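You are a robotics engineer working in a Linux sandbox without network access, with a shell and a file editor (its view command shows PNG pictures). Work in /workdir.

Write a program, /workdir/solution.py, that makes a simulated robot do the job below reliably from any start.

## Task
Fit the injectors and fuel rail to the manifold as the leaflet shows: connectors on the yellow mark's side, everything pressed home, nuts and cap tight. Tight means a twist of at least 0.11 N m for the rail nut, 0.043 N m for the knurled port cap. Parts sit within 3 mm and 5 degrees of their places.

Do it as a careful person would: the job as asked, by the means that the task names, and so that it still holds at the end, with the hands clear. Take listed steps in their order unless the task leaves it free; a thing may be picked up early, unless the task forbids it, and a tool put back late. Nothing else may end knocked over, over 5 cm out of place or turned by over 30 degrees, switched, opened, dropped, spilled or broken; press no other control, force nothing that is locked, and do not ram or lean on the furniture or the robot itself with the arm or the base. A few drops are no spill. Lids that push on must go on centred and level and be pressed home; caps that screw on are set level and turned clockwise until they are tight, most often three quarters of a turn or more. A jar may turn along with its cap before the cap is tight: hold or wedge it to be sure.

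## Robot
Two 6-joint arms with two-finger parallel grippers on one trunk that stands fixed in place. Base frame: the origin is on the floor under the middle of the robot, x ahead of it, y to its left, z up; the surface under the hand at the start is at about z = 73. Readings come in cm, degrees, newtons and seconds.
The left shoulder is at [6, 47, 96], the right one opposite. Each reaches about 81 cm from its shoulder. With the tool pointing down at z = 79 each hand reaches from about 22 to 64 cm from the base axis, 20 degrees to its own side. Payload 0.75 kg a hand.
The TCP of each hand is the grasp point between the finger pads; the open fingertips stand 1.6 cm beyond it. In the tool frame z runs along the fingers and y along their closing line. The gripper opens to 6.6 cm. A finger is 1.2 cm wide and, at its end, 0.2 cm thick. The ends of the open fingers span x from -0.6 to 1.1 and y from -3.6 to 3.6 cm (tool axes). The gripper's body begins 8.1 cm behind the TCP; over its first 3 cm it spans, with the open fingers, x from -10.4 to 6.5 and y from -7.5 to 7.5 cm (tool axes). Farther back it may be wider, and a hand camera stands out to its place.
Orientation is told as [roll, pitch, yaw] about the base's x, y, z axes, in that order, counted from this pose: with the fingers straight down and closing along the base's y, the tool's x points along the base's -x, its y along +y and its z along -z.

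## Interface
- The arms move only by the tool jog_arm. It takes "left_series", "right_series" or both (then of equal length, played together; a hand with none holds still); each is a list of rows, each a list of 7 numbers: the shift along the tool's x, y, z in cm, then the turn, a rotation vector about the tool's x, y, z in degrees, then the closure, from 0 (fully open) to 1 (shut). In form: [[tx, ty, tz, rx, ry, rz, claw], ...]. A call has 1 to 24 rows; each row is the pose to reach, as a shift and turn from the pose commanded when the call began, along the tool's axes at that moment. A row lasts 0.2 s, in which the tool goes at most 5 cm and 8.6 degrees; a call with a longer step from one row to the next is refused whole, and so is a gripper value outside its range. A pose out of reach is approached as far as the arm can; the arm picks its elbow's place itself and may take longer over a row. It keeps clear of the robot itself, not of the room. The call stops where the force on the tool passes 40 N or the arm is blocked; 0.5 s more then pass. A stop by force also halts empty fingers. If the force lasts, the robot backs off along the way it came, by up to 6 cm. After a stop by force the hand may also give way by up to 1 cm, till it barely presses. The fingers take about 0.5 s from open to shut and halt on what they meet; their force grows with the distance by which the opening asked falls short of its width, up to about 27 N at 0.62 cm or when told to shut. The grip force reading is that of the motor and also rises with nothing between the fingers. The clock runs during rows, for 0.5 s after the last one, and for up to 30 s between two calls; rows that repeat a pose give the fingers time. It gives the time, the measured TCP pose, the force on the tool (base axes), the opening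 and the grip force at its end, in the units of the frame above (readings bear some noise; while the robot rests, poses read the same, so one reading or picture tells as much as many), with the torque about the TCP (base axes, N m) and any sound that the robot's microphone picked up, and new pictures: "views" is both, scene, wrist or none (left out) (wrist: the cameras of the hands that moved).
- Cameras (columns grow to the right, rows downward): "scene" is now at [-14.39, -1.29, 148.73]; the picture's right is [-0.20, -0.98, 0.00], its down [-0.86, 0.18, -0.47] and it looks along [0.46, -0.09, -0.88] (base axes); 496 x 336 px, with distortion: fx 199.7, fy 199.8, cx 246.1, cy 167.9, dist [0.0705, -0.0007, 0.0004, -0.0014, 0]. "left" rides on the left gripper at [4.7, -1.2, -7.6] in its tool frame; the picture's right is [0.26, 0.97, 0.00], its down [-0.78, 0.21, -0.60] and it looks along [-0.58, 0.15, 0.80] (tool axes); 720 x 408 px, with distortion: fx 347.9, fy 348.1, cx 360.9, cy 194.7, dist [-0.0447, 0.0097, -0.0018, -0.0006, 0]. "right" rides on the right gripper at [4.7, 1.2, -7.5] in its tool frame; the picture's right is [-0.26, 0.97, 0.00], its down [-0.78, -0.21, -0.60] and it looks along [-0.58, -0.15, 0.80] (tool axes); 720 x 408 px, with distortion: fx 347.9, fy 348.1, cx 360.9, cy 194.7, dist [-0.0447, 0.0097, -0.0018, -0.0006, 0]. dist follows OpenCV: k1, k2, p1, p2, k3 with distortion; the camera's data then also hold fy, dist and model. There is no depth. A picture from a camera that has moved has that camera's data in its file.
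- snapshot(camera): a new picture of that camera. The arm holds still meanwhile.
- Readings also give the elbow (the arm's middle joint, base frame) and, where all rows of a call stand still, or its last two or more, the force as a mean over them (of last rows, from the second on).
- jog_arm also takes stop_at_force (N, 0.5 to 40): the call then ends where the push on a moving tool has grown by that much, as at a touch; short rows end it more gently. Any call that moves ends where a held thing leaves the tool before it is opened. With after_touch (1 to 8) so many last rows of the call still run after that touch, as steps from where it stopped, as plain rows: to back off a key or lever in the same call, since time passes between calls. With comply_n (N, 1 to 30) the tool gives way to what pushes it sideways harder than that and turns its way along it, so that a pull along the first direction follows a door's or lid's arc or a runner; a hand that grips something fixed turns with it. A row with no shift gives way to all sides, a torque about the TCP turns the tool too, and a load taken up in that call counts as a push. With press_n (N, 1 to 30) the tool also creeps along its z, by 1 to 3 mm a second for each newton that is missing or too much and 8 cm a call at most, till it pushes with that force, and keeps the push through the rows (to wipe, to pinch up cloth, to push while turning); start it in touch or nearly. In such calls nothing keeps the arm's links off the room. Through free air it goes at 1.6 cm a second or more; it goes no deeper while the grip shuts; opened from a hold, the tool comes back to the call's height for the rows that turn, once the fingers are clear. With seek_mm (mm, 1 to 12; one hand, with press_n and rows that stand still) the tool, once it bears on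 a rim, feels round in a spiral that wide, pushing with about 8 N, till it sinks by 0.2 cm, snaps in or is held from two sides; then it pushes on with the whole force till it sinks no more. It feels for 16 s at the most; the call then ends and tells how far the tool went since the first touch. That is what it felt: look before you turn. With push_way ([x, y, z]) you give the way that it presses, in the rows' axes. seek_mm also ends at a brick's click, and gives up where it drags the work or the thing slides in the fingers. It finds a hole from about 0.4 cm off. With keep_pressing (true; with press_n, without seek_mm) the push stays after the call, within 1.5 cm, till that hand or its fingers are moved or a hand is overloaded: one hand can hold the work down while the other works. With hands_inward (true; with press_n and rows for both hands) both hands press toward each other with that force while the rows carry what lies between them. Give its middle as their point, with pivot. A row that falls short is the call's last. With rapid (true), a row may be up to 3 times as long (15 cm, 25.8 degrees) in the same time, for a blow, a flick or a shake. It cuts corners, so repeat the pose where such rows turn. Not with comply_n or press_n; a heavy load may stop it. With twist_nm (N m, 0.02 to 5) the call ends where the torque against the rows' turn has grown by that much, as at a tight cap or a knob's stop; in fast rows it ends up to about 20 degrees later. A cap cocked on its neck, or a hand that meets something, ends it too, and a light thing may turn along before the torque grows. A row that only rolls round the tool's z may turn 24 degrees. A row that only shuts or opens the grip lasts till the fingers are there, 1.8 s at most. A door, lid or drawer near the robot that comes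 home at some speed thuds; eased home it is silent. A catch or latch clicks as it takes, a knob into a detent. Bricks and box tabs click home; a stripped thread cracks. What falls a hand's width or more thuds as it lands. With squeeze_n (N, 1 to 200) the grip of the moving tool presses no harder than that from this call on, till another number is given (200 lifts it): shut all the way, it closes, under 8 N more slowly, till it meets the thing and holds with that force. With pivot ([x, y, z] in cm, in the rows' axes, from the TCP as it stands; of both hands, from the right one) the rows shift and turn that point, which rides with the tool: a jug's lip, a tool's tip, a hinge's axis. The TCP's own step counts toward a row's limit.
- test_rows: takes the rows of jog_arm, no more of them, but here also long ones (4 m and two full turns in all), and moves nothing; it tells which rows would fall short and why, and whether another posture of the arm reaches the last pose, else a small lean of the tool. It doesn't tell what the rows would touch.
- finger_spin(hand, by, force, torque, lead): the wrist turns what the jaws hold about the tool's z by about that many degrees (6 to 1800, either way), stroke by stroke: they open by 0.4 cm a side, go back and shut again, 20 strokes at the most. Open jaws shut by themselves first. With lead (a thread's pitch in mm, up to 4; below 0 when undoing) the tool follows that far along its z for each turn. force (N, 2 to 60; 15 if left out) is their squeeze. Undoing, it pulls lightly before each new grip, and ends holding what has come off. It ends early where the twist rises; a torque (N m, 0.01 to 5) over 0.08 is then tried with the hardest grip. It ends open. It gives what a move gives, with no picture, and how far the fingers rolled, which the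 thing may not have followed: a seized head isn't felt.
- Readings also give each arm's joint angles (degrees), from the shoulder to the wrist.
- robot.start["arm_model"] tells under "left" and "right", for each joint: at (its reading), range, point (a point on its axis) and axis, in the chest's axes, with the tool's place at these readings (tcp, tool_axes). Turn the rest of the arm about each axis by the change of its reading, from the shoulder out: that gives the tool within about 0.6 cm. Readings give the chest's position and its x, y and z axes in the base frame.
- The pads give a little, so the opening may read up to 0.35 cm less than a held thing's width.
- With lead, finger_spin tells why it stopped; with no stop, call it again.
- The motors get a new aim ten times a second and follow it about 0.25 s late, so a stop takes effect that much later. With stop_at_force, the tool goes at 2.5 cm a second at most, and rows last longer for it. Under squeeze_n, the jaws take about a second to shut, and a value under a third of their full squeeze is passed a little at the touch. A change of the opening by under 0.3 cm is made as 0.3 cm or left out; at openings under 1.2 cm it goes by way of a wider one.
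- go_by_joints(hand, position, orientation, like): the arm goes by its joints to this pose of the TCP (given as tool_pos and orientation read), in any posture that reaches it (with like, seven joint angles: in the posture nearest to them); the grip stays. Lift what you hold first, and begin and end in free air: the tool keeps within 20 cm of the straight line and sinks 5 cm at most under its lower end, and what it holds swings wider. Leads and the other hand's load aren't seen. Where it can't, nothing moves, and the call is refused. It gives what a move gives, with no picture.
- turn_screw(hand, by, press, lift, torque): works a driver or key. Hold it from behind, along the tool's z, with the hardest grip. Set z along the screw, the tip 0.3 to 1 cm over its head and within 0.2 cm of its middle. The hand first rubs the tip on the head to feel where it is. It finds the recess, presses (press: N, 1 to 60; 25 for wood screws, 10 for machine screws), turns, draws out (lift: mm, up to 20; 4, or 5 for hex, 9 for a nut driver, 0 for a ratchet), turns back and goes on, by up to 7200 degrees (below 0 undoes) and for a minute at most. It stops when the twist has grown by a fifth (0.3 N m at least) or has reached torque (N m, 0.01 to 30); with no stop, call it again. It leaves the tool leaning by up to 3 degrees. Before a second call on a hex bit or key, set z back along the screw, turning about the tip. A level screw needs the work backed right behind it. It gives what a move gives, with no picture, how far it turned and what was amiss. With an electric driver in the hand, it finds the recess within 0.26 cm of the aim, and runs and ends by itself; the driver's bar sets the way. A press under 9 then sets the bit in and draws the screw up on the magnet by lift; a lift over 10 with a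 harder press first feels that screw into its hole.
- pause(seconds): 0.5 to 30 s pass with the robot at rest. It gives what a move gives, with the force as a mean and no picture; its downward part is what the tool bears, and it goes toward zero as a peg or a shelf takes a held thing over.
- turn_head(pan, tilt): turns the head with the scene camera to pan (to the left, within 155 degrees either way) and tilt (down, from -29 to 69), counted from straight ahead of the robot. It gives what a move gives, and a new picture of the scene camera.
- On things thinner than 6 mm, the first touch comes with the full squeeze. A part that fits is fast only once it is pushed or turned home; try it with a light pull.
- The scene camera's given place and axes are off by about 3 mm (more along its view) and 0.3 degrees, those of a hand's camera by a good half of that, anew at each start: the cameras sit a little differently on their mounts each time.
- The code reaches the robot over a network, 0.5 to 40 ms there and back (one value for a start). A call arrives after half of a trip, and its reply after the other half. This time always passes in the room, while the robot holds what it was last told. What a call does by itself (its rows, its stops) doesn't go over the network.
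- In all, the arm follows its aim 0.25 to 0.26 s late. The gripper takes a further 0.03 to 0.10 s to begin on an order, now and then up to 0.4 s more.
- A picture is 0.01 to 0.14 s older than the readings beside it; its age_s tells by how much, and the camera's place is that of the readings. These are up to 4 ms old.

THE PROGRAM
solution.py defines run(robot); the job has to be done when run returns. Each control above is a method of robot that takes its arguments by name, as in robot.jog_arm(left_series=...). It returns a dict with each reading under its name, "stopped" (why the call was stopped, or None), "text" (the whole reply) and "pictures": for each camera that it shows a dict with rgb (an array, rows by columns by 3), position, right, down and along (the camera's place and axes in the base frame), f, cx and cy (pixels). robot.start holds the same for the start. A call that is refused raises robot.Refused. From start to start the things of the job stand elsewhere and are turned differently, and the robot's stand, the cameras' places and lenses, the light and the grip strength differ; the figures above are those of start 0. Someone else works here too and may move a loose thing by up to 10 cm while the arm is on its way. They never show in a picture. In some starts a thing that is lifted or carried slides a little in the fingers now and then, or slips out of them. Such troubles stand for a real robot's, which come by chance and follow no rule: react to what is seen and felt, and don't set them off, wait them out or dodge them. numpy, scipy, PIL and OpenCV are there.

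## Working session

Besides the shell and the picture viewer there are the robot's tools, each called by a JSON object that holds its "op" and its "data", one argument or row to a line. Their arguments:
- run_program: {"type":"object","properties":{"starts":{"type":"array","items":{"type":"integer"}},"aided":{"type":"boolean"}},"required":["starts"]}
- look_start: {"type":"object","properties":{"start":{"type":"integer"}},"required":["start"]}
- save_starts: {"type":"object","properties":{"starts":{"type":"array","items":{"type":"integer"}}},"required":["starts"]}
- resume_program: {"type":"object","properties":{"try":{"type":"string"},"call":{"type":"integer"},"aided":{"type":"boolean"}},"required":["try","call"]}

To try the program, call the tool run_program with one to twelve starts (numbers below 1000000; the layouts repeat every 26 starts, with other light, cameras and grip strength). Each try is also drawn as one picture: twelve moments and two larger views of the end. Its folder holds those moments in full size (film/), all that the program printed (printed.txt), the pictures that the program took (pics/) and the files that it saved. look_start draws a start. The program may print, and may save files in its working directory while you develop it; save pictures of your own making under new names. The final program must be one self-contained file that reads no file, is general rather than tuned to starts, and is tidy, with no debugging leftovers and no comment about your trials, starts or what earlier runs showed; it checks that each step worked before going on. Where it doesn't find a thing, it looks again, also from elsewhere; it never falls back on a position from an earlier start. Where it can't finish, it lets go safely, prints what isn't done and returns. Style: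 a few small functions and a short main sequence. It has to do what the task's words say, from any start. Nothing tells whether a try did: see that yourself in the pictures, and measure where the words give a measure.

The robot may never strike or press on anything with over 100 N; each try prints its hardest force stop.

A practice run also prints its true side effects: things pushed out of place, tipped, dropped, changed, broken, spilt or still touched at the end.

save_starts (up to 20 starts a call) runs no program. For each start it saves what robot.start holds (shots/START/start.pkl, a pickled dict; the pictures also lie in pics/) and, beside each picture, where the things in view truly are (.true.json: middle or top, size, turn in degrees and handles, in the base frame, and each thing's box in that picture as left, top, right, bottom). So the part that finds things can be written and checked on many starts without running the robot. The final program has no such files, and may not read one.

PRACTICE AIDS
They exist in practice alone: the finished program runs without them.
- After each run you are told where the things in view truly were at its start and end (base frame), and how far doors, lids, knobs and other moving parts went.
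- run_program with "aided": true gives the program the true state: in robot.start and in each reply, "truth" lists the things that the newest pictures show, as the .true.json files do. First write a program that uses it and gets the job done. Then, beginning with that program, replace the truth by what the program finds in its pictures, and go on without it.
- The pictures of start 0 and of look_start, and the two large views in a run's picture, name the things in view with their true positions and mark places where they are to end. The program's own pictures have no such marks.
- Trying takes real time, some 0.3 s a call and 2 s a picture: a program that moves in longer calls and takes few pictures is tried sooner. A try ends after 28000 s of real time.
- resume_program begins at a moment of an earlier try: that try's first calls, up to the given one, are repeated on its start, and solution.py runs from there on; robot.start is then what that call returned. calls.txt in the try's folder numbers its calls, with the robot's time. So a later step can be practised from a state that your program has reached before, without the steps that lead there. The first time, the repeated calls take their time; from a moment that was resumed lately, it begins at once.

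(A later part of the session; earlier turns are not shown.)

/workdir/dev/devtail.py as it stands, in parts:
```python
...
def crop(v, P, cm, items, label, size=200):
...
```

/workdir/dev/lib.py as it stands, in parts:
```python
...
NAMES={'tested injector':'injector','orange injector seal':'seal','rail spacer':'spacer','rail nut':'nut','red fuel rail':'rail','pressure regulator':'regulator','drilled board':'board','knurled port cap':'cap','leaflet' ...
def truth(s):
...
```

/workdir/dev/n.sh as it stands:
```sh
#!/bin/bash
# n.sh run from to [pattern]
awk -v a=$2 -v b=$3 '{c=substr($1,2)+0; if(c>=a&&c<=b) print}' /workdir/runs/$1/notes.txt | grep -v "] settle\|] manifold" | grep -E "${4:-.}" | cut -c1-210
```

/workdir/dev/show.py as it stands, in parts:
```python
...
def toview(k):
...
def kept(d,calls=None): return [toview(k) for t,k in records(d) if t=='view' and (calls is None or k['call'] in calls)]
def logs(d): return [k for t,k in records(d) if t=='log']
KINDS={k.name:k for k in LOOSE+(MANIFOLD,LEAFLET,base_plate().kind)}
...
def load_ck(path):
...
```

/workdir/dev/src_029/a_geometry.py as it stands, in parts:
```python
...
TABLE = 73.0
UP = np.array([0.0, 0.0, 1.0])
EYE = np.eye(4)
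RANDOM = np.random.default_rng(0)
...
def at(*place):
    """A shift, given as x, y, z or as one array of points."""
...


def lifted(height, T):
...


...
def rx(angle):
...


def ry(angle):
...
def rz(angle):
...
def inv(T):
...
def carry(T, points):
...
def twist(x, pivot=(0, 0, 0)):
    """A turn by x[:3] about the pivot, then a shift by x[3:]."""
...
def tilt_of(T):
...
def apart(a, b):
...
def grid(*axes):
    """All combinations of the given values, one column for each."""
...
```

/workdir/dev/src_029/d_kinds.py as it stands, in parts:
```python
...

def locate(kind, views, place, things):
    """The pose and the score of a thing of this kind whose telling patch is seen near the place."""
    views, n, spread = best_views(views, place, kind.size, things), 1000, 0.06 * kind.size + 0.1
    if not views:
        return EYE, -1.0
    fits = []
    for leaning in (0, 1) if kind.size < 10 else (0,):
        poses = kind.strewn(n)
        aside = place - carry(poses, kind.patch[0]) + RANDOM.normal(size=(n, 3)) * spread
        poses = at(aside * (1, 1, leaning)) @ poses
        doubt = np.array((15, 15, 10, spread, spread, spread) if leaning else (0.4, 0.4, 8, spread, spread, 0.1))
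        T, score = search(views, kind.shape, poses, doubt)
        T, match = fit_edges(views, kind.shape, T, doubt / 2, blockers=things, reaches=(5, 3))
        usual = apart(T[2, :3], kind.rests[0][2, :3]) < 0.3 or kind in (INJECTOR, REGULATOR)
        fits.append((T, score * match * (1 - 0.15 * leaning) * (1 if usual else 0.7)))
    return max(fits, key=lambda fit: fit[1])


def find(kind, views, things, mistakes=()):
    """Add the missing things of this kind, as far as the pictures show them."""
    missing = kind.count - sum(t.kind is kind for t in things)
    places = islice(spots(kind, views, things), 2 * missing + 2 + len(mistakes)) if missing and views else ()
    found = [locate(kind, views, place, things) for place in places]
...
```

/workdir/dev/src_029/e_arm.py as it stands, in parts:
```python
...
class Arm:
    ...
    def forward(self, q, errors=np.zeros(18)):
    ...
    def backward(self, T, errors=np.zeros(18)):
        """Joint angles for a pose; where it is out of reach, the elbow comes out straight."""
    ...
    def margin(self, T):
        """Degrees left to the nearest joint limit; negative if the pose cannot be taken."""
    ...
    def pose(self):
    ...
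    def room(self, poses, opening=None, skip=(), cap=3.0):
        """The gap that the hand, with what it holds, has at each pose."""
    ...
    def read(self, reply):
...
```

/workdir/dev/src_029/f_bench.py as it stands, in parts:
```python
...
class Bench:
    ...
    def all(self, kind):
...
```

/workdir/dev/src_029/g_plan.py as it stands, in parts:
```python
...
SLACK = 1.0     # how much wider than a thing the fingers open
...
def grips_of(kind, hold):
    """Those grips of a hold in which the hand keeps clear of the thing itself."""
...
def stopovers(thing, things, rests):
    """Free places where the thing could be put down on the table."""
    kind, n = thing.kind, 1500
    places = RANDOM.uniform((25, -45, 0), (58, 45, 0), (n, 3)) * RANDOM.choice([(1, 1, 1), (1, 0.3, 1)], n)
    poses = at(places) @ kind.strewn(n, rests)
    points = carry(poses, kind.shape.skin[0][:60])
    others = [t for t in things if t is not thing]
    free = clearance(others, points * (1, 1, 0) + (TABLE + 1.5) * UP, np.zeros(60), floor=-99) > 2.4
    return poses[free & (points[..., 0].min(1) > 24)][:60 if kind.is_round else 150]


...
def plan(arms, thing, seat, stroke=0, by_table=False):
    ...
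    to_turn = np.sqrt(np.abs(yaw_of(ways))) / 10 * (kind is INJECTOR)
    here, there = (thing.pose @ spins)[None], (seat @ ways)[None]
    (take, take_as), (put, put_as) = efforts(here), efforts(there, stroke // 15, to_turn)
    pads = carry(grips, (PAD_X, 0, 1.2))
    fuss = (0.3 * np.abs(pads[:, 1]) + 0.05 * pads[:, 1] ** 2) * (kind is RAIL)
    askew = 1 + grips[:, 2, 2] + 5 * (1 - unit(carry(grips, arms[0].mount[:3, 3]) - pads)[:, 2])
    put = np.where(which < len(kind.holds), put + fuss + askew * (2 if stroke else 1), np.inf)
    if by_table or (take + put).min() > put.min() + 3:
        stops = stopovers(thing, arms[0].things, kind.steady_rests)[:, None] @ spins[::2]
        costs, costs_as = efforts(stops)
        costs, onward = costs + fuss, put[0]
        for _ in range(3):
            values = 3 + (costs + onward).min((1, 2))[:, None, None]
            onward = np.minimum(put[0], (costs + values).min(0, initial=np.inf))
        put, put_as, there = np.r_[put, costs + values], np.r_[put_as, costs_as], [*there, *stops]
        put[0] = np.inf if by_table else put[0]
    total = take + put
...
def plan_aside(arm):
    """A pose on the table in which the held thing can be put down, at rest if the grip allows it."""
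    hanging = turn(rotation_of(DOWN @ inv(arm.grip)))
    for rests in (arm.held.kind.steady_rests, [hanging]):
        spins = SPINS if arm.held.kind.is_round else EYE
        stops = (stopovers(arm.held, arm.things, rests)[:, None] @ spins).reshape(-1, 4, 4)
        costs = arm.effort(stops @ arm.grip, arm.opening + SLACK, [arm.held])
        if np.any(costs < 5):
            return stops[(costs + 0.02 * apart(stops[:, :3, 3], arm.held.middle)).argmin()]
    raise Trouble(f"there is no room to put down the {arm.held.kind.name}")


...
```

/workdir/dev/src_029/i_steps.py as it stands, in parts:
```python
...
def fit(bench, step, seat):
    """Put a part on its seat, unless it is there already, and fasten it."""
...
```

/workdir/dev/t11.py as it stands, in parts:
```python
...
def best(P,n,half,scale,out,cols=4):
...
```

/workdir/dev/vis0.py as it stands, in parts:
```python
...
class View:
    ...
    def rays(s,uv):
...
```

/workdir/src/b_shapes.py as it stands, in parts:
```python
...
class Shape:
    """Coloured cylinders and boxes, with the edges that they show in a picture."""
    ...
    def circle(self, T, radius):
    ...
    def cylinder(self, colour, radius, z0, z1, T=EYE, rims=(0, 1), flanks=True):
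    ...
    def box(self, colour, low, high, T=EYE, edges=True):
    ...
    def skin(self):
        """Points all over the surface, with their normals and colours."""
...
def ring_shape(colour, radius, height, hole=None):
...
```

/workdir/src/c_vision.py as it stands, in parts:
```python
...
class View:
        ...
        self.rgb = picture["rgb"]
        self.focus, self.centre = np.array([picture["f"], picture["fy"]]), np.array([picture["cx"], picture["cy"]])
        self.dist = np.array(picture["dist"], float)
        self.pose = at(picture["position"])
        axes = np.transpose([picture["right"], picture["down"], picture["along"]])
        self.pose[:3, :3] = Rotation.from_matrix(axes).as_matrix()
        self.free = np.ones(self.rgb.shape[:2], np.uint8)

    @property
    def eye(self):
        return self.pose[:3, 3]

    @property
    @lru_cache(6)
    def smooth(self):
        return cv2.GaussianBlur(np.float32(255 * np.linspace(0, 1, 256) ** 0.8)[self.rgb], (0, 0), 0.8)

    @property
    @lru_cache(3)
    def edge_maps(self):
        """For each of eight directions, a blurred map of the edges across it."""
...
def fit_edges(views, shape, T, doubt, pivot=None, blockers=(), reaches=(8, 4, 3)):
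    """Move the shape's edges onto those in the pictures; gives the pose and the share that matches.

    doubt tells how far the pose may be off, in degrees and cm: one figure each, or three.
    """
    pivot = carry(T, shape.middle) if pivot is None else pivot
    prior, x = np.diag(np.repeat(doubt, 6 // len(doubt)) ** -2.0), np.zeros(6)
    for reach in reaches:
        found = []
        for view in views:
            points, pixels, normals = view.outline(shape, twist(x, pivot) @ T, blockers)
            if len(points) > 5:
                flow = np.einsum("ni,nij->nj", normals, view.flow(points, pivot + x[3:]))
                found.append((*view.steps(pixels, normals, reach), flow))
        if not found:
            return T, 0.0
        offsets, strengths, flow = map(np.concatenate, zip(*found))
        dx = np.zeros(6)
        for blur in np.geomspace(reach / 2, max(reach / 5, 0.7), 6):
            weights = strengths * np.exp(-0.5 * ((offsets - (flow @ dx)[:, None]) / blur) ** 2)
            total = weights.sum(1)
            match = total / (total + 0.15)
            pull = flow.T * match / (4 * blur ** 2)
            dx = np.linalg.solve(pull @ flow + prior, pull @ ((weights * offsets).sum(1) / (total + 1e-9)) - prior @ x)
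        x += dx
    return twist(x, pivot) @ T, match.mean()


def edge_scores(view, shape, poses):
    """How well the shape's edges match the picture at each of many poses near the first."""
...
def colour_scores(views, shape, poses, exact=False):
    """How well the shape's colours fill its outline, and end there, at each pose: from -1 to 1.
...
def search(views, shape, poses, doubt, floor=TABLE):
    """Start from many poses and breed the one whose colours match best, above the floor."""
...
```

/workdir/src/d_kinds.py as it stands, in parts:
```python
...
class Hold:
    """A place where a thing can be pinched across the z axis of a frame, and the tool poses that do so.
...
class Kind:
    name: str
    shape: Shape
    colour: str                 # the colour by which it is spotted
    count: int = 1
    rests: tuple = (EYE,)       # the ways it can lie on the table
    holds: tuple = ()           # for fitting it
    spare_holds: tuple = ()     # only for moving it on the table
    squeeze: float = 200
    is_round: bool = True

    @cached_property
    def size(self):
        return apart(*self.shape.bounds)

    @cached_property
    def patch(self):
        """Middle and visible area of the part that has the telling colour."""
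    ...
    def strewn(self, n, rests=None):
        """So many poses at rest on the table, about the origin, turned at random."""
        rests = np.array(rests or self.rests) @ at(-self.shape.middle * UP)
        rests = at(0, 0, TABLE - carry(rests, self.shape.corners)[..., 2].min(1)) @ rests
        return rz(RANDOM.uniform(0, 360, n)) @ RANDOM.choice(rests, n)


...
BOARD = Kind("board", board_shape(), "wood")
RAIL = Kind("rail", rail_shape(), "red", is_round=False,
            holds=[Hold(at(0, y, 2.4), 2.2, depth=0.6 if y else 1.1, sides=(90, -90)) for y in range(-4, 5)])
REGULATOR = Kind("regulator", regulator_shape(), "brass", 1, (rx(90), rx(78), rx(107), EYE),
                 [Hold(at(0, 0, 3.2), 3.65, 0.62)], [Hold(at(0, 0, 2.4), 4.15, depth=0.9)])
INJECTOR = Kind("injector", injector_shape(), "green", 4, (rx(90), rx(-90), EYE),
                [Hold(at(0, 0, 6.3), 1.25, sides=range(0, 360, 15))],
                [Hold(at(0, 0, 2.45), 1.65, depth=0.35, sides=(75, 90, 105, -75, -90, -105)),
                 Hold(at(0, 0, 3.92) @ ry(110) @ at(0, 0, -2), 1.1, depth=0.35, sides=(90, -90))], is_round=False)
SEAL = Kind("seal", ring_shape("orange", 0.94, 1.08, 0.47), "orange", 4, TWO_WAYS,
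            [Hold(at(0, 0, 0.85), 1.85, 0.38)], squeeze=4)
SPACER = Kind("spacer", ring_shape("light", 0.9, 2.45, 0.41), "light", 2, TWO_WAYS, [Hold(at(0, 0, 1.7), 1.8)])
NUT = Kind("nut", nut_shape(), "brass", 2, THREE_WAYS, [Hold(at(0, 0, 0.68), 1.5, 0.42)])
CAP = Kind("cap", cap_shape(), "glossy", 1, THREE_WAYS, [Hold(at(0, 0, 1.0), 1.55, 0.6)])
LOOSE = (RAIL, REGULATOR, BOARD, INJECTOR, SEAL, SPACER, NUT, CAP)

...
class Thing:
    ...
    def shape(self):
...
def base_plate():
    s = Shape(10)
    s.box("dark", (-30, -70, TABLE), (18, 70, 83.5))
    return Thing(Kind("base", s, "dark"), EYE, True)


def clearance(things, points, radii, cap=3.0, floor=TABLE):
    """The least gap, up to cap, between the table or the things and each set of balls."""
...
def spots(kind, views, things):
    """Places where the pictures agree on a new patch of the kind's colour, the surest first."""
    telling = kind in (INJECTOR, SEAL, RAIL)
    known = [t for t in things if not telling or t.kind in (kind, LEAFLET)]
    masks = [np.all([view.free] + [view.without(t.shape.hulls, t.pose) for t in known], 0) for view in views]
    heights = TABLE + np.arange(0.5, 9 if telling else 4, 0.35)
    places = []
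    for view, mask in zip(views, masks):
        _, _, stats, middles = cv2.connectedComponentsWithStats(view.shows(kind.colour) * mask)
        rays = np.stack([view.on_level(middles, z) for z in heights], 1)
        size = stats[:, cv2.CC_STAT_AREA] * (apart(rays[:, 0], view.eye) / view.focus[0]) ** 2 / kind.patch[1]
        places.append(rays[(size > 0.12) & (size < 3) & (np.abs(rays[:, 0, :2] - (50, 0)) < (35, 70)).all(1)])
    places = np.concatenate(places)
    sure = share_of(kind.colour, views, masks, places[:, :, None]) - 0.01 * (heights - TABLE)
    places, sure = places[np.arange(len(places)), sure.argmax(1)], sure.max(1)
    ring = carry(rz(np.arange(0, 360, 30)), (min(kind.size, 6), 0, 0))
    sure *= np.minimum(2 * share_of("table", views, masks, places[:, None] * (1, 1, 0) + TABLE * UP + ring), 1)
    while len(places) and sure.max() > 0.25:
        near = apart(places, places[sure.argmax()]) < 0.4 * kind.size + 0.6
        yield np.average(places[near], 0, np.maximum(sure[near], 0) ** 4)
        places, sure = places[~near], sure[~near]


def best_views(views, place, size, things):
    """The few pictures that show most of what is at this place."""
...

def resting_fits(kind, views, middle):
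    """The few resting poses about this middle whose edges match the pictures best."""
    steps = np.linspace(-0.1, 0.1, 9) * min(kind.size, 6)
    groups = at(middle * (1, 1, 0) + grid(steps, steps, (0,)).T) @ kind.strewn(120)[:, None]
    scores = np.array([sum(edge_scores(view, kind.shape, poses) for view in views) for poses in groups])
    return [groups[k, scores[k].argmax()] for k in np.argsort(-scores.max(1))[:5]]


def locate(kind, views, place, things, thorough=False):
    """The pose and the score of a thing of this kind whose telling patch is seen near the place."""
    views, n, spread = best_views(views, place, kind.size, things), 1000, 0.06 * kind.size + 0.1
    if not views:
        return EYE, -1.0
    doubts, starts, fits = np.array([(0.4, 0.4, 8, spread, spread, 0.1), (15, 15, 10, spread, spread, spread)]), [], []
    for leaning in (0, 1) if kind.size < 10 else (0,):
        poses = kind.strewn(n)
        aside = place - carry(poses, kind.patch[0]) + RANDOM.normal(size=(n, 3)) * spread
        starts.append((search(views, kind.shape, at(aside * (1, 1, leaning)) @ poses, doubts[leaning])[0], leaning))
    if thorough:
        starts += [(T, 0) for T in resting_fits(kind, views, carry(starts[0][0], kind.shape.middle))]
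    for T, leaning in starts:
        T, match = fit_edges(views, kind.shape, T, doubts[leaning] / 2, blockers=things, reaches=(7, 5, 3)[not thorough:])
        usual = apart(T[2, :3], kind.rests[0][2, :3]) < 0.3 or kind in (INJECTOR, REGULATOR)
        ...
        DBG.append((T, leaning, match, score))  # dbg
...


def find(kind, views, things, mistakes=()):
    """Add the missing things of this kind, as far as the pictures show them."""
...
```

View /workdir/v/o.jpg

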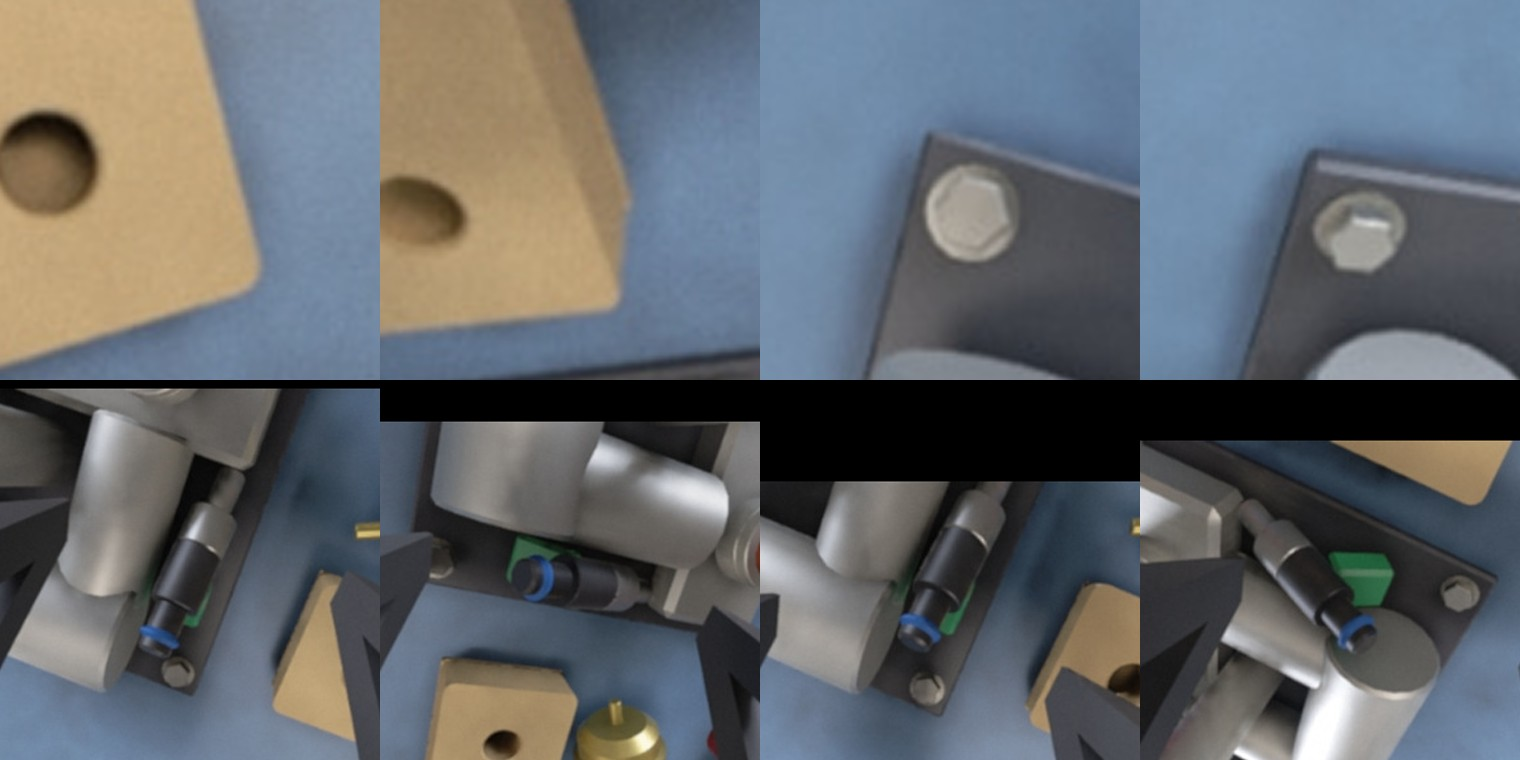

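```bash
cd /workdir; ls runs/029_start8/ck_5*; cat > dev/t59.py <<'EOF'
exec(open('/workdir/dev/show.py').read().split("if __name")[0])
things,arms=load_ck('runs/029_start8/ck_510.pkl')
for t in things[1:]: print(t.kind.name,t.middle,t.fitted,end='; ')
th=[t for t in things if t.kind is INJECTOR and not t.fitted][0];print('\n',th.pose)
for arm in arms:
  for k,hold in enumerate([*INJECTOR.holds,*INJECTOR.spare_holds]):
    P=th.pose@grips_of(INJECTOR,hold);P=P[P[:,2,2]<-0.3]
    m=np.min([arm.margin(P),arm.margin(lifted(3,P)),arm.margin(P@at(0,0,-5))],0);r=arm.room(P,hold.width+SLACK,[th],0.4)
    ok=np.argsort(-np.minimum(m/10,r*3))[:3]
    print(arm.side,k,len(P),[(round(180-tilt_of(P[i])),round(m[i]),round(r[i],2)) for i in ok])
v=kept('029_start8',range(505,511))
cv2.imwrite('v/o.jpg',np.hstack([x.rgb for x in v[-2:]])[...,::-1])
EOF
python3 dev/t59.py | sed 's/np.float64//g'
```

```text
runs/029_start8/ck_505.pkl
runs/029_start8/ck_510.pkl
runs/029_start8/ck_514.pkl
runs/029_start8/ck_518.pkl
runs/029_start8/ck_522.pkl
runs/029_start8/ck_526.pkl
runs/029_start8/ck_530.pkl
manifold [ 46.23 -24.92  79.63] True; leaflet [ 71.53 -34.41  86.21] True; rail [27.9  -8.51 75.3 ] False; regulator [54.   15.37 74.97] False; board [49.02  7.49 74.16] False; injector [ 41.25 -20.89  79.6 ] True; injector [ 41.21 -28.89  79.6 ] True; injector [64.53 -6.73 73.77] False; injector [ 41.3  -12.89  79.6 ] True; seal [ 42.16 -36.9   77.32] True; seal [ 42.2  -28.9   77.31] True; seal [ 42.29 -12.9   77.31] True; seal [ 42.24 -20.9   77.31] True; spacer [ 31.6  -49.28  74.24] False; spacer [ 33.45 -36.98  74.24] False; nut [ 28.24 -35.08  73.4 ] False; nut [ 27.56 -30.76  73.44] False; cap [ 38.64 -56.17  73.72] False; 
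 [[  0.99  -0.     0.14  65.03]
 [ -0.14   0.     0.99 -10.34]
 [ -0.    -1.     0.    73.77]
 [  0.     0.     0.     1.  ]]
left 0 205 [(0, -14, (0.32)), (7, -14, (0.26)), (15, -14, (0.02))]
left 1 73 [(15, -14, (0.06)), (15, -14, (0.06)), (15, -14, (0.3))]
left 2 23 [(0, -14, (0.4)), (8, -14, (0.37)), (7, -14, (-0.09))]
right 0 205 [(0, -14, (0.32)), (7, -14, (0.26)), (15, -14, (-0.16))]
right 1 73 [(15, -14, (0.3)), (15, -14, (0.06)), (15, -14, (0.06))]
right 2 23 [(0, -13, (0.4)), (8, -14, (0.37)), (7, -14, (-0.09))]
```

View /workdir/v/o.jpg

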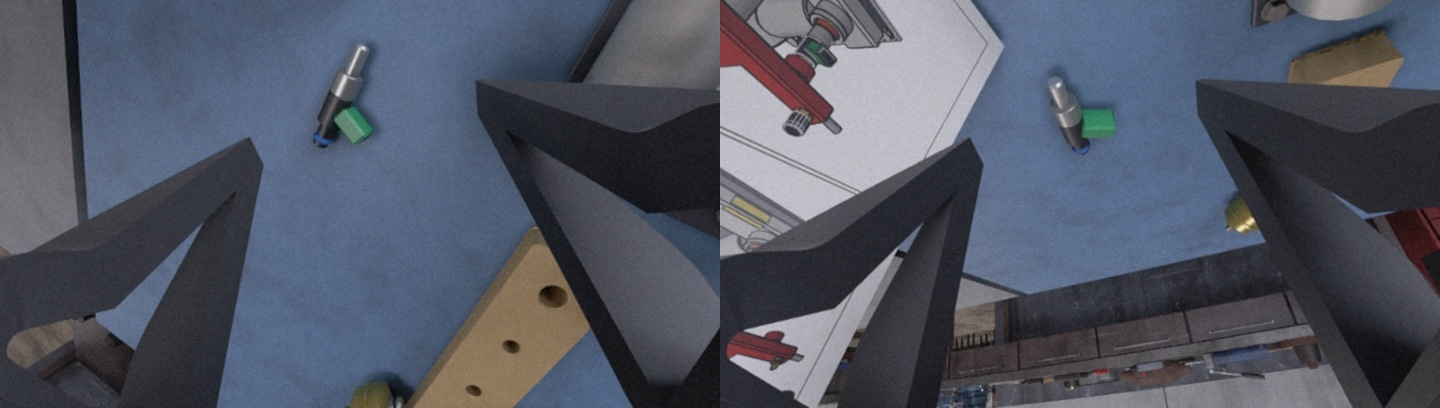

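```bash
cd /workdir; dev/n.sh 029_start12 1640 1751 "stroke|set down|pulled|!" | cut -c1-150 | tail -8; python3 - <<'EOF'
exec(open('/workdir/dev/show.py').read().split("if __name")[0])
import re
R=[]
for f in glob.glob('runs/029*/notes.txt'):
    for l in open(f):
        m=re.match(r'\[(\d+)\] manifold (\S+) \[([^]]*)\]',l)
        if m: R.append([float(m[2]),*map(float,m[3].split())])
R=np.array(R);print(len(R),'match',np.percentile(R[:,0],[0,2,10,50,90]),'shift',np.percentile(np.linalg.norm(R[:,1:],axis=1),[50,90,98,100]))
H=[]
for f in glob.glob('runs/029*/notes.txt'):
    for l in open(f):
        m=re.match(r'\[(\d+)\] hover (\S+) (\S+)',l)
        if m: H.append(float(m[2]))
print('hover',np.sort(H)[:25])
things,arms=load_ck('runs/029_start26/ck_1846.pkl');A=arms[0];print(A.q,A.pose[:3,3],A.pose[:3,2],A.backward(A.aim),A.aim[:3,3])
for c,n,kw,rep,ex in logs('029_start26'):
    if 1843<=c<=1847: print(c,n,rep.get('stopped'),ex,rep['left_tool_pos'],rep['right_tool_pos'])
EOF
grep -h "   !" runs/029*/notes.txt | sed 's/^\[[0-9]*\] *//; s/[0-9.]\+/N/g' | cut -c1-150 | sort | uniq -c | sort -rn | head
```

```text
[1696] stroke 0.17 (0 w1.51 M-0.03 d0.00) (-120 w1.51 M0.06 d0.07) 
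[1702] stroke 0.13 (-0 w1.51 M0.01 d0.00) (-120 w1.51 M0.05 d0.05) 
[1708] stroke 0.1 (-0 w1.51 M-0.04 d0.00) (-120 w1.51 M-0.04 d0.09) 
[1715] stroke 0.07 (-0 w1.51 M0.05 d0.00) (-120 w1.51 M0.07 d0.06) | true [41.5, -10.7] z [85.6, 87.1] tilt 0 yaw 172 mine-true [0.8 0.5 0.2]
[1723] stroke 0.03 (0 w1.48 M0.04 d0.00) (-120 w1.48 M0.05 d0.06) | true [41.5, -10.7] z [85.6, 87.1] tilt 0 yaw 50 mine-true [0.8 0.5 0.2]
[1731] stroke 0.02 (-0 w1.48 M0.00 d0.00) (-57 w1.48 M-0.10 d0.04*) (-61 w1.48 M-0.13 d0.05*) | true [41.5, -10.7] z [85.5, 87.0] tilt 0 yaw -1 mine-t
[1740] stroke 0.01 (0 w1.51 M0.04 d0.00) (-9 w1.51 M-0.12 d0.11*) (-18 w1.51 M-0.13 d0.02*) | true [41.5, -10.7] z [85.5, 87.0] tilt 0 yaw 0 mine-true
[1749] stroke 0.01 (-0 w1.51 M0.03 d0.00) (-11 w1.48 M-0.15 d0.10*) (-19 w1.51 M-0.12 d0.13*) | true [41.5, -10.7] z [85.5, 87.0] tilt 0 yaw 1 mine-tr
276 match [0.53 0.54 0.57 0.66 0.71] shift [0.09 0.16 0.22 0.57]
hover [0.15 0.23 0.27 0.3  0.3  0.34 0.35 0.35 0.36 0.37 0.37 0.38 0.39 0.4  0.4  0.42 0.44 0.44 0.45 0.46 0.46 0.48 0.48 0.48 0.48]
[ 11.91 -34.4  147.23   3.32  78.57  77.23] [18.24 51.56 92.91] [-0.19  0.03 -0.98] [ -6.67 -20.25 148.84  13.34  64.09  61.58] [20.95 49.43 88.38]
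1843 jog_arm None [] [17.89, 50.35, 92.95] [25.66, -56.14, 103.24]
1844 jog_arm None ["left hand out of reach, approached as far as the arm can: row 3 (row 3: the arm would meet the robot's body; short by 0.4 cm and 9.0 degrees)"] [17.23, 50.53, 92.93] [25.66, -56.14, 103.24]
     17 ! jog_arm heard: snap
      9 ! jog_arm left hand out of reach, approached as far as the arm can: row N (row N: the arm would meet the robot's body; short by N cm and N degrees)
      3 ! jog_arm stopped in row N (left hand): the held thing left the tool; 
      2 ! jog_arm stopped in row N (right hand): the held thing left the tool; 
      2 ! jog_arm stopped in row N (left hand): the force on the tool passed its limit at N N (the readings are from after the stop); 
      1 ! jog_arm stopped in row N (right hand): the force on the tool passed its limit at N N (the readings are from after the stop); 
      1 ! jog_arm heard: thud, thud, thud
      1 ! jog_arm heard: thud, thud
      1 ! jog_arm heard: thudTraceback (most recent call last):
  File "<stdin>", line 17, in <module>
KeyError: 'left_tool_pos'
```

```bash
cd /workdir; cat > dev/t60.py <<'EOF'
exec(open('/workdir/dev/show.py').read().split("if __name")[0])
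OFF={'1':(-.3,-.1),'4':(.7,.33),'5':(.6,.35),'8':(.75,.1),'12':(.8,.5),'22':(.45,.1),'26':(.9,1.)}
def seal(p):
    s=Shape(0.12);s.cylinder('orange',p[0],p[1],1.08-p[1]);s.cylinder('orange',p[2],0,1.08,flanks=False)
    for z in(0,1.08): s.circle(at(0,0,z),p[3])
    return s
V=[];ims=[]
for seq in pickle.load(open('dev/hand.pkl','rb')):
    if seq[0]['held']=='seal':
        v=toview(seq[0]);T=v.tool@inv(v.grip);c=carry(T,SEAL.shape.middle)
        t=min((t for t in v.truth if t['name'].endswith('seal')),key=lambda t:apart(t['centre'],c))
        if t['tilt']<8: V.append((v,T,t['centre'][2]))
print(len(V),'prior z err',np.mean([carry(T,SEAL.shape.middle)[2]-z for v,T,z in V]),np.std([carry(T,SEAL.shape.middle)[2]-z for v,T,z in V]))
def ev(s):
    r=[(fit_edges([v],s,fit_edges([v],s,T,(2,.2))[0],(2,.2)),z) for v,T,z in V];e=[carry(T,s.middle)[2]-z for (T,m),z in r]
    return np.mean([m for (T,m),z in r]),np.mean(e),np.std(e),[T for (T,m),z in r]
print('old',np.array(ev(SEAL.shape)[:3]))
for p in product((.94,),(.1,.15,.2),(.75,.8,.85),(.47,.52)): print(p,np.array(ev(seal(p))[:3]))
s=seal((.94,.15,.8,.47));Ts=ev(s)[3]
cv2.imwrite('v/o.jpg',np.vstack([np.hstack([crop(v,carry(T,s.middle),1.3,250,it and [(s,T)]) for (v,_,_),T in list(zip(V,Ts))[::4][:6]]) for it in ((),1)])[...,::-1])
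EOF
python3 dev/t60.py
```

```text
36 prior z err -0.1530463448548779 0.10808952905152049
old [ 0.71 -0.26  0.09]
(0.94, 0.1, 0.75, 0.47) [ 0.48 -0.1   0.19]
(0.94, 0.1, 0.75, 0.52) [ 0.47 -0.12  0.17]
(0.94, 0.1, 0.8, 0.47) [ 0.54 -0.07  0.23]
(0.94, 0.1, 0.8, 0.52) [ 0.51 -0.11  0.24]
(0.94, 0.1, 0.85, 0.47) [0.6  0.01 0.13]
(0.94, 0.1, 0.85, 0.52) [ 0.54 -0.09  0.17]
(0.94, 0.15, 0.75, 0.47) [ 0.49 -0.05  0.2 ]
(0.94, 0.15, 0.75, 0.52) [ 0.47 -0.08  0.15]
(0.94, 0.15, 0.8, 0.47) [ 0.55 -0.03  0.21]
(0.94, 0.15, 0.8, 0.52) [ 0.51 -0.02  0.23]
(0.94, 0.15, 0.85, 0.47) [0.6  0.04 0.15]
(0.94, 0.15, 0.85, 0.52) [ 0.54 -0.01  0.17]
(0.94, 0.2, 0.75, 0.47) [ 0.5  -0.    0.19]
(0.94, 0.2, 0.75, 0.52) [ 0.46 -0.02  0.14]
(0.94, 0.2, 0.8, 0.47) [0.55 0.01 0.21]
(0.94, 0.2, 0.8, 0.52) [0.51 0.03 0.21]
(0.94, 0.2, 0.85, 0.47) [0.61 0.09 0.14]
(0.94, 0.2, 0.85, 0.52) [0.55 0.02 0.17]
```

View /workdir/v/o.jpg

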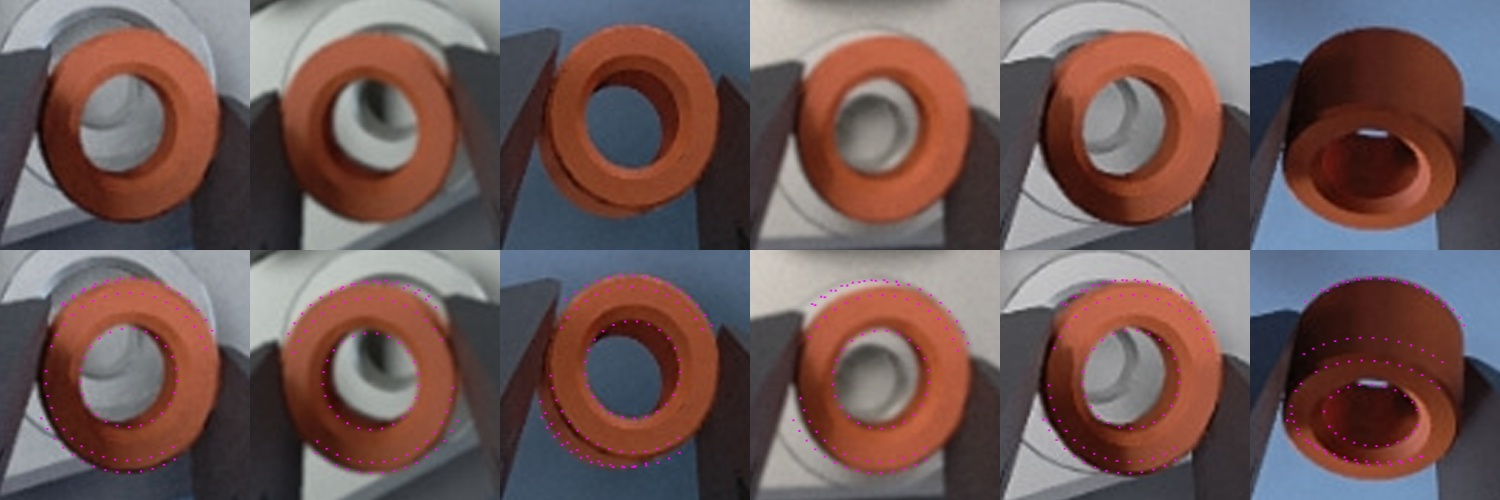

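```bash
cd /workdir; cat > dev/ed.py <<'EOF'
import glob
def sub(old,new,count=1):
    hits=[f for f in glob.glob('/workdir/src/*.py') if old in open(f).read()]
    assert len(hits)==1,(old[:70],hits)
    s=open(hits[0]).read();assert count==0 or s.count(old)==count,(old[:70],s.count(old))
    open(hits[0],'w').write(s.replace(old,new))
def func(start,new):
    """replace the def/class that begins with this text"""
    hits=[f for f in glob.glob('/workdir/src/*.py') if start in open(f).read()]
    assert len(hits)==1,(start,hits)
    L=open(hits[0]).read().split('\n');i=next(k for k,l in enumerate(L) if start in l)
    ind=len(L[i])-len(L[i].lstrip());j=i+1
    while j<len(L) and (not L[j].strip() or len(L[j])-len(L[j].lstrip())>ind): j+=1
    while not L[j-1].strip(): j-=1
    if not new.strip():
        while j<len(L) and not L[j].strip(): j+=1
    open(hits[0],'w').write('\n'.join(L[:i]+(new.strip('\n').split('\n') if new.strip() else [])+L[j:]))
EOF
python3 - <<'EOF'
exec(open('dev/ed.py').read())
# ---- kinds
sub('''    @property
    def steady_rests(self):
        return self.rests[:-1] if self in (INJECTOR, REGULATOR) else self.rests

''','')
sub("    squeeze: float = 200\n","    steady: int = 1             # how many of the rests are fit to put it down in\n    squeeze: float = 200\n")
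sub('''(rx(90), rx(78), rx(107), EYE),
                 [Hold(at(0, 0, 3.2), 3.65, 0.62)], [Hold(at(0, 0, 2.4), 4.15, depth=0.9)])''','''rx((78, 107, 90, 45, 135, 0)),
                 [Hold(at(0, 0, 2.4), 4.15, depth=0.9)], steady=2)''')
sub('''(rx(90), rx(-90), EYE),''','''(rx(90), rx(-90), ry(-62), EYE),''')
sub('''                 Hold(at(0, 0, 3.92) @ ry(110) @ at(0, 0, -2), 1.1, depth=0.35, sides=(90, -90))], is_round=False)''',
'''                 Hold(at(0, 0, 0.8), 0.85, depth=0.3, sides=(60, 75, 90, 105, 120, -60, -75, -90, -105, -120)),
                 Hold(at(0, 0, 3.92) @ ry(110) @ at(0, 0, -2), 1.1, depth=0.35, sides=(90, -90))],
                steady=2, is_round=False)''')
sub('ring_shape("orange", 0.94, 1.08, 0.47)','ring_shape("orange", 0.915, 1.08, 0.455)')
sub("1.5, 0.42)])","1.5, 0.42)], steady=2)");sub("1.55, 0.6)])","1.55, 0.6)], steady=2)")
sub("rests = np.array(rests or self.rests) @","rests = np.array(self.rests if rests is None else rests) @")
sub('''    s.box("dark", (-30, -70, TABLE), (18, 70, 83.5))
''','''    s.box("dark", (-30, -70, TABLE), (18, 70, 83.5))
    s.box("dark", (-30, -70, TABLE), (12, 70, 104))
''')
sub("(np.abs(rays[:, 0, :2] - (50, 0)) < (35, 70)).all(1)","(np.abs(rays[:, 0, :2] - (54, 0)) < (31, 70)).all(1)")
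sub('''TABLE * UP + ring), 1)''','''TABLE * UP + ring) + 0.4 * telling, 1)''')
func("def resting_fits",'''
def resting_fits(kind, views, middle):
    """For each way of resting, the pose or two about this middle whose edges match the pictures best."""
    steps = np.linspace(-0.1, 0.1, 9) * min(kind.size, 6)
    shifts = at(middle * (1, 1, 0) + grid(steps, steps, (0,)).T)
    for rest in kind.rests:
        yaws = np.arange(0, 360, 360 if kind.is_round and abs(rest[2, 2]) > 0.99 else 12)
        groups = shifts @ rz(yaws)[:, None] @ kind.strewn(1, [rest])
        scores = np.array([sum(edge_scores(view, kind.shape, poses) for view in views) for poses in groups])
        yield from (groups[k, scores[k].argmax()] for k in np.argsort(-scores.max(1))[:2])
''')
func("def locate",'''
def locate(kind, views, place, things):
    """The pose and the score of a thing of this kind whose telling patch is seen near the place."""
    views, n, spread = best_views(views, place, kind.size, things), 1000, 0.06 * kind.size + 0.1
    if not views:
        return EYE, -1.0
    doubts = np.array([(0.4, 0.4, 8, spread, spread, 0.1), (15, 15, 10, spread, spread, spread)])
    starts, fits = [], []
    for leaning in (0, 1) if kind.size < 10 else (0,):
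        poses = kind.strewn(n)
        aside = place - carry(poses, kind.patch[0]) + RANDOM.normal(size=(n, 3)) * spread
        starts.append((search(views, kind.shape, at(aside * (1, 1, leaning)) @ poses, doubts[leaning])[0], leaning))
    if kind.holds and kind.is_round:
        starts += [(T, 0) for T in resting_fits(kind, views[:2], carry(starts[0][0], kind.shape.middle))]
    for T, leaning in starts:
        T, match = fit_edges(views, kind.shape, T, doubts[leaning] / 2, blockers=things, reaches=(6, 4, 3))
        usual = apart(T[2, :3], kind.rests[0][2, :3]) < 0.3 or kind in (INJECTOR, REGULATOR)
        overlap = -clearance(things, carry(T, kind.shape.skin[0][:80]), np.zeros(80), -0.3, -99) - 0.3
        score = colour_scores(views, kind.shape, T[None], exact=True)[0]
        fits.append((T, score * match * (1 - 0.15 * leaning) * (1 if usual else 0.7) - 0.5 * overlap))
    return max(fits, key=lambda fit: fit[1])
''')
sub("    return twist(x, pivot) @ T, match.mean()","    return twist(x, pivot) @ T, match.sum() / max(len(match), 40)")
# ---- plan
sub("kind.steady_rests)[:, None] @ spins[::2]","kind.rests[:kind.steady])[:, None] @ spins[::2]")
sub("for rests in (arm.held.kind.steady_rests, [hanging]):","for rests in (arm.held.kind.rests[:1], arm.held.kind.rests[:2], [hanging]):")
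sub("return poses[free & (points[..., 0].min(1) > 24)]","may_roll = kind.is_round & (tilt_of(poses) > 10)\n    return poses[free & (points[..., 0].min(1) > 24 + 8 * may_roll)]")
EOF
cat > dev/t61.py <<'EOF'
# survey benchmark
exec(open('/workdir/dev/show.py').read().split("if __name")[0])
import re
cv2.setNumThreads(1)
def note(*a): N.append(f"{a[1][:3]}{a[4][:KINDS[a[1]].count+2]}")
for run in sys.argv[1:]:
    cks=sorted(glob.glob(f'runs/{run}/ck_*'),key=lambda f:int(re.search(r'ck_(\d+)',f)[1]))
    if not cks: continue
    c0=int(re.search(r'ck_(\d+)',cks[0])[1]);things,arms=load_ck(cks[0]);things=things[:3];N=[]
    vs=kept(run,range(c0+1));TR={}
    for v in vs:
        A=arms[v.side=='right'];v.pose=A.forward(v.q,A.errors)@A.mount
        for t in v.truth: TR[(t['name'],*np.round(t['centre']))]=t
    vs=[v for i,v in enumerate(vs) if i==0 or np.abs(v.q-vs[i-1].q).max()>.5]
    t0=time.process_time()
    for kind in LOOSE: find(kind,vs,things)
    TR=[(NAMES[t['name']],np.array(t['centre']),t['tilt']) for t in TR.values() if t['name'] in NAMES] or truth(int(run.split('start')[1]))
    E=[]
    for t in things[3:]:
        c=[(t.middle-x[1],x[2]) for x in TR if x[0]==t.kind.name]
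        if c: E.append((t,*min(c,key=lambda e:np.linalg.norm(e[0]))))
    off=np.median([e[1] for e in E],0)
    print(run,len(vs),len(things)-3,'%.0fs'%(time.process_time()-t0),off,*N)
    for t,e,tilt in E:
        if apart(e,off)>0.5 or abs(tilt_of(t.pose)-tilt)>8: print('    BAD',t.kind.name,t.middle,e-off,round(tilt_of(t.pose)),tilt)
EOF
time (python3 dev/t61.py 029_start{1,4,5,8} > /tmp/a.txt & python3 dev/t61.py 029_start{12,22,26} > /tmp/b.txt; wait); cat /tmp/a.txt /tmp/b.txt
```

```text
029_start1 42 16 57s [-0.31 -0.08 -0.  ] rai[0.5  0.11] reg[0.13 0.09 0.08] boa[0.45 0.24 0.09] inj[0.47 0.47 0.41 0.39] sea[ 0.61  0.58  0.53  0.2   0.01 -1.  ] spa[0.7  0.69 0.2  0.14] nut[0.29 0.28 0.07 0.07] cap[0.56 0.21 0.11]
    BAD regulator [53.55 21.82 75.16] [  8.66 -23.6    0.06] 45 90
029_start4 38 15 61s [0.48 0.35 0.  ] rai[0.53 0.08] reg[0.48 0.12 0.09] boa[0.71 0.66 0.2 ] inj[ 0.41  0.4   0.21 -0.09] sea[0.5  0.48 0.45 0.44 0.03 0.  ] spa[0.73 0.66 0.19 0.12] nut[0.4  0.36 0.08 0.08] cap[0.19 0.16 0.1 ]
    BAD spacer [ 29.43 -35.25  74.24] [ 0.56 -0.2   0.03] 1 0
    BAD nut [ 29.39 -27.58  73.53] [ 0.51 -0.13  0.03] 1 0
    BAD nut [ 42.29 -40.95  73.41] [ 0.61  0.   -0.09] 1 0
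    BAD cap [ 53.41 -19.83  73.68] [18.33 16.53 -0.13] 0 0
029_start5 32 16 62s [ 0.54  0.31 -0.01] rai[0.48 0.11] reg[0.58 0.14 0.11] boa[0.69 0.68 0.23] inj[0.4  0.4  0.35 0.31] sea[0.56 0.5  0.5  0.47 0.03] spa[0.66 0.64 0.57 0.19] nut[0.36 0.28 0.05 0.04] cap[0.46 0.12 0.05]
029_start8 38 15 59s [ 0.8   0.11 -0.  ] rai[0.48] reg[0.13 0.1  0.02] boa[0.56 0.39 0.1 ] inj[0.45 0.37 0.31 0.09] sea[0.55 0.54 0.5  0.49 0.45 0.01] spa[0.67 0.66 0.65 0.17] nut[0.33 0.32 0.2  0.18] cap[0.4  0.17 0.11]
    BAD regulator [49.46  0.26 74.92] [ -4.54 -15.25  -0.18] 107 78
029_start12 39 16 63s [ 0.77  0.47 -0.05] rai[0.5] reg[0.14 0.12 0.12] boa[0.61 0.53 0.07] inj[0.48 0.47 0.44 0.43] sea[0.54 0.54 0.54 0.47 0.01] spa[0.74 0.72 0.69 0.22] nut[0.34 0.31 0.21 0.04] cap[0.41 0.25 0.18]
    BAD regulator [48.1  -2.91 75.61] [ -2.87 -26.28   0.57] 0 90
029_start22 38 15 62s [ 0.56  0.13 -0.05] rai[0.45 0.13] reg[0.43 0.11 0.1 ] boa[0.69 0.65 0.15] inj[0.41 0.38 0.23 0.08] sea[0.55 0.49 0.47 0.42 0.04 0.04] spa[0.69 0.64 0.64 0.24] nut[0.37 0.36 0.08 0.06] cap[0.54 0.22 0.21]
029_start26 42 16 60s [ 0.92  1.14 -0.08] rai[0.44 0.11] reg[0.49 0.12 0.1 ] boa[0.52 0.1  0.1 ] inj[0.35 0.33 0.33 0.32] sea[ 0.52  0.42  0.37  0.36 -0.04] spa[0.57 0.5  0.19 0.18] nut[0.32 0.31 0.07 0.07] cap[0.43 0.24 0.23]
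real	4m3.264s
user	7m5.296s
sys	0m1.727s
```

```bash
cd /workdir; python3 - <<'EOF'
exec(open('dev/ed.py').read())
sub("LOOSE = (RAIL, REGULATOR, BOARD, INJECTOR,","LOOSE = (RAIL, BOARD, REGULATOR, INJECTOR,")
sub("    if kind.holds and kind.is_round:\n","    if kind is REGULATOR or kind.size < 10 and apart(views[0].eye, place) < 22:\n")
sub("""        overlap = -clearance(things, carry(T, kind.shape.skin[0][:80]), np.zeros(80), -0.3, -99) - 0.3
""","""        is_free = clearance(things, carry(T, [kind.shape.middle]), np.zeros(1)) > 0.3
""")
sub("(1 if usual else 0.7) - 0.5 * overlap))","(1 if usual else 0.7) * is_free))")
EOF
cat > dev/t62.py <<'EOF'
exec(open('/workdir/dev/show.py').read().split("if __name")[0])
import re
def survey_views(run):
    cks=sorted(glob.glob(f'runs/{run}/ck_*'),key=lambda f:int(re.search(r'ck_(\d+)',f)[1]))
    c0=int(re.search(r'ck_(\d+)',cks[0])[1]);things,arms=load_ck(cks[0])
    vs=kept(run,range(c0+1))
    for v in vs:
        A=arms[v.side=='right'];v.pose=A.forward(v.q,A.errors)@A.mount
    return things,[v for i,v in enumerate(vs) if i==0 or np.abs(v.q-vs[i-1].q).max()>.5]
if __name__=='__main__':
  rows=[]
  for run,kind,P in eval(sys.argv[1]):
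    things,vs=survey_views(run);P=np.array(P)
    things=[t for t in things if t.kind is not kind or kind.count>1 and apart(t.middle,P)>5]
    S=list(islice(spots(kind,vs,things),10));print(run,np.round(S,1).tolist())
    p=min(S,key=lambda p:apart(p,P));T,s=locate(kind,vs,p,things);print(p,s,carry(T,kind.shape.middle),tilt_of(T))
    bv=best_views(vs,P,kind.size,things);row=[crop(v,P,kind.size*.7+1,300,[(kind.shape,T)]) for v in bv];rows.append(np.hstack(row+[0*row[0]]*(4-len(row))))
    print([(round(apart(v.eye,P)),colour_scores([v],kind.shape,T[None],True).round(2)[0].item(),round(float(fit_edges([v],kind.shape,T,(.1,.01),reaches=(3,))[1]),2)) for v in bv])
  cv2.imwrite('v/o.jpg',np.vstack(rows)[...,::-1])
EOF
python3 dev/t62.py "[('029_start4',INJECTOR,(48.2,10.2,74.9)),('029_start4',CAP,(35.5,-36.4,73.7)),('029_start8',INJECTOR,(64.5,-6.7,73.8))]"
```

```text
029_start4 [[49.8, 10.7, 74.1]]
[49.79 10.66 74.11] 0.15428653622640445 [47.34  9.97 75.82] 92.91987562853804
[(30, 0.5, 0.32), (31, 0.57, 0.34), (34, 0.39, 0.27), (29, 0.42, 0.35)]
029_start4 [[63.2, 3.4, 73.7], [62.2, -1.6, 73.5], [54.2, -20.1, 73.5], [35.6, -36.7, 73.6], [53.8, 11.1, 73.5], [44.5, 19.7, 74.8], [63.1, -9.4, 73.7], [62.6, -4.5, 73.5], [62.7, -7.1, 74.2], [62.1, 0.2, 73.5]]
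[ 35.62 -36.75  73.62] 0.2823111526058456 [ 35.71 -36.49  73.65] 89.70951272450789
[(35, 0.77, 0.53), (41, 0.3, 0.68), (45, 0.76, 0.67), (53, 0.75, 0.7)]
029_start8 [[64.4, -5.7, 73.5]]
[64.36 -5.67 73.5 ] 0.3518522616842879 [64.46 -6.75 73.7 ] 90.31836964264265
[(36, 0.63, 0.63), (41, 0.57, 0.58), (41, 0.6, 0.6), (42, 0.55, 0.59)]
```

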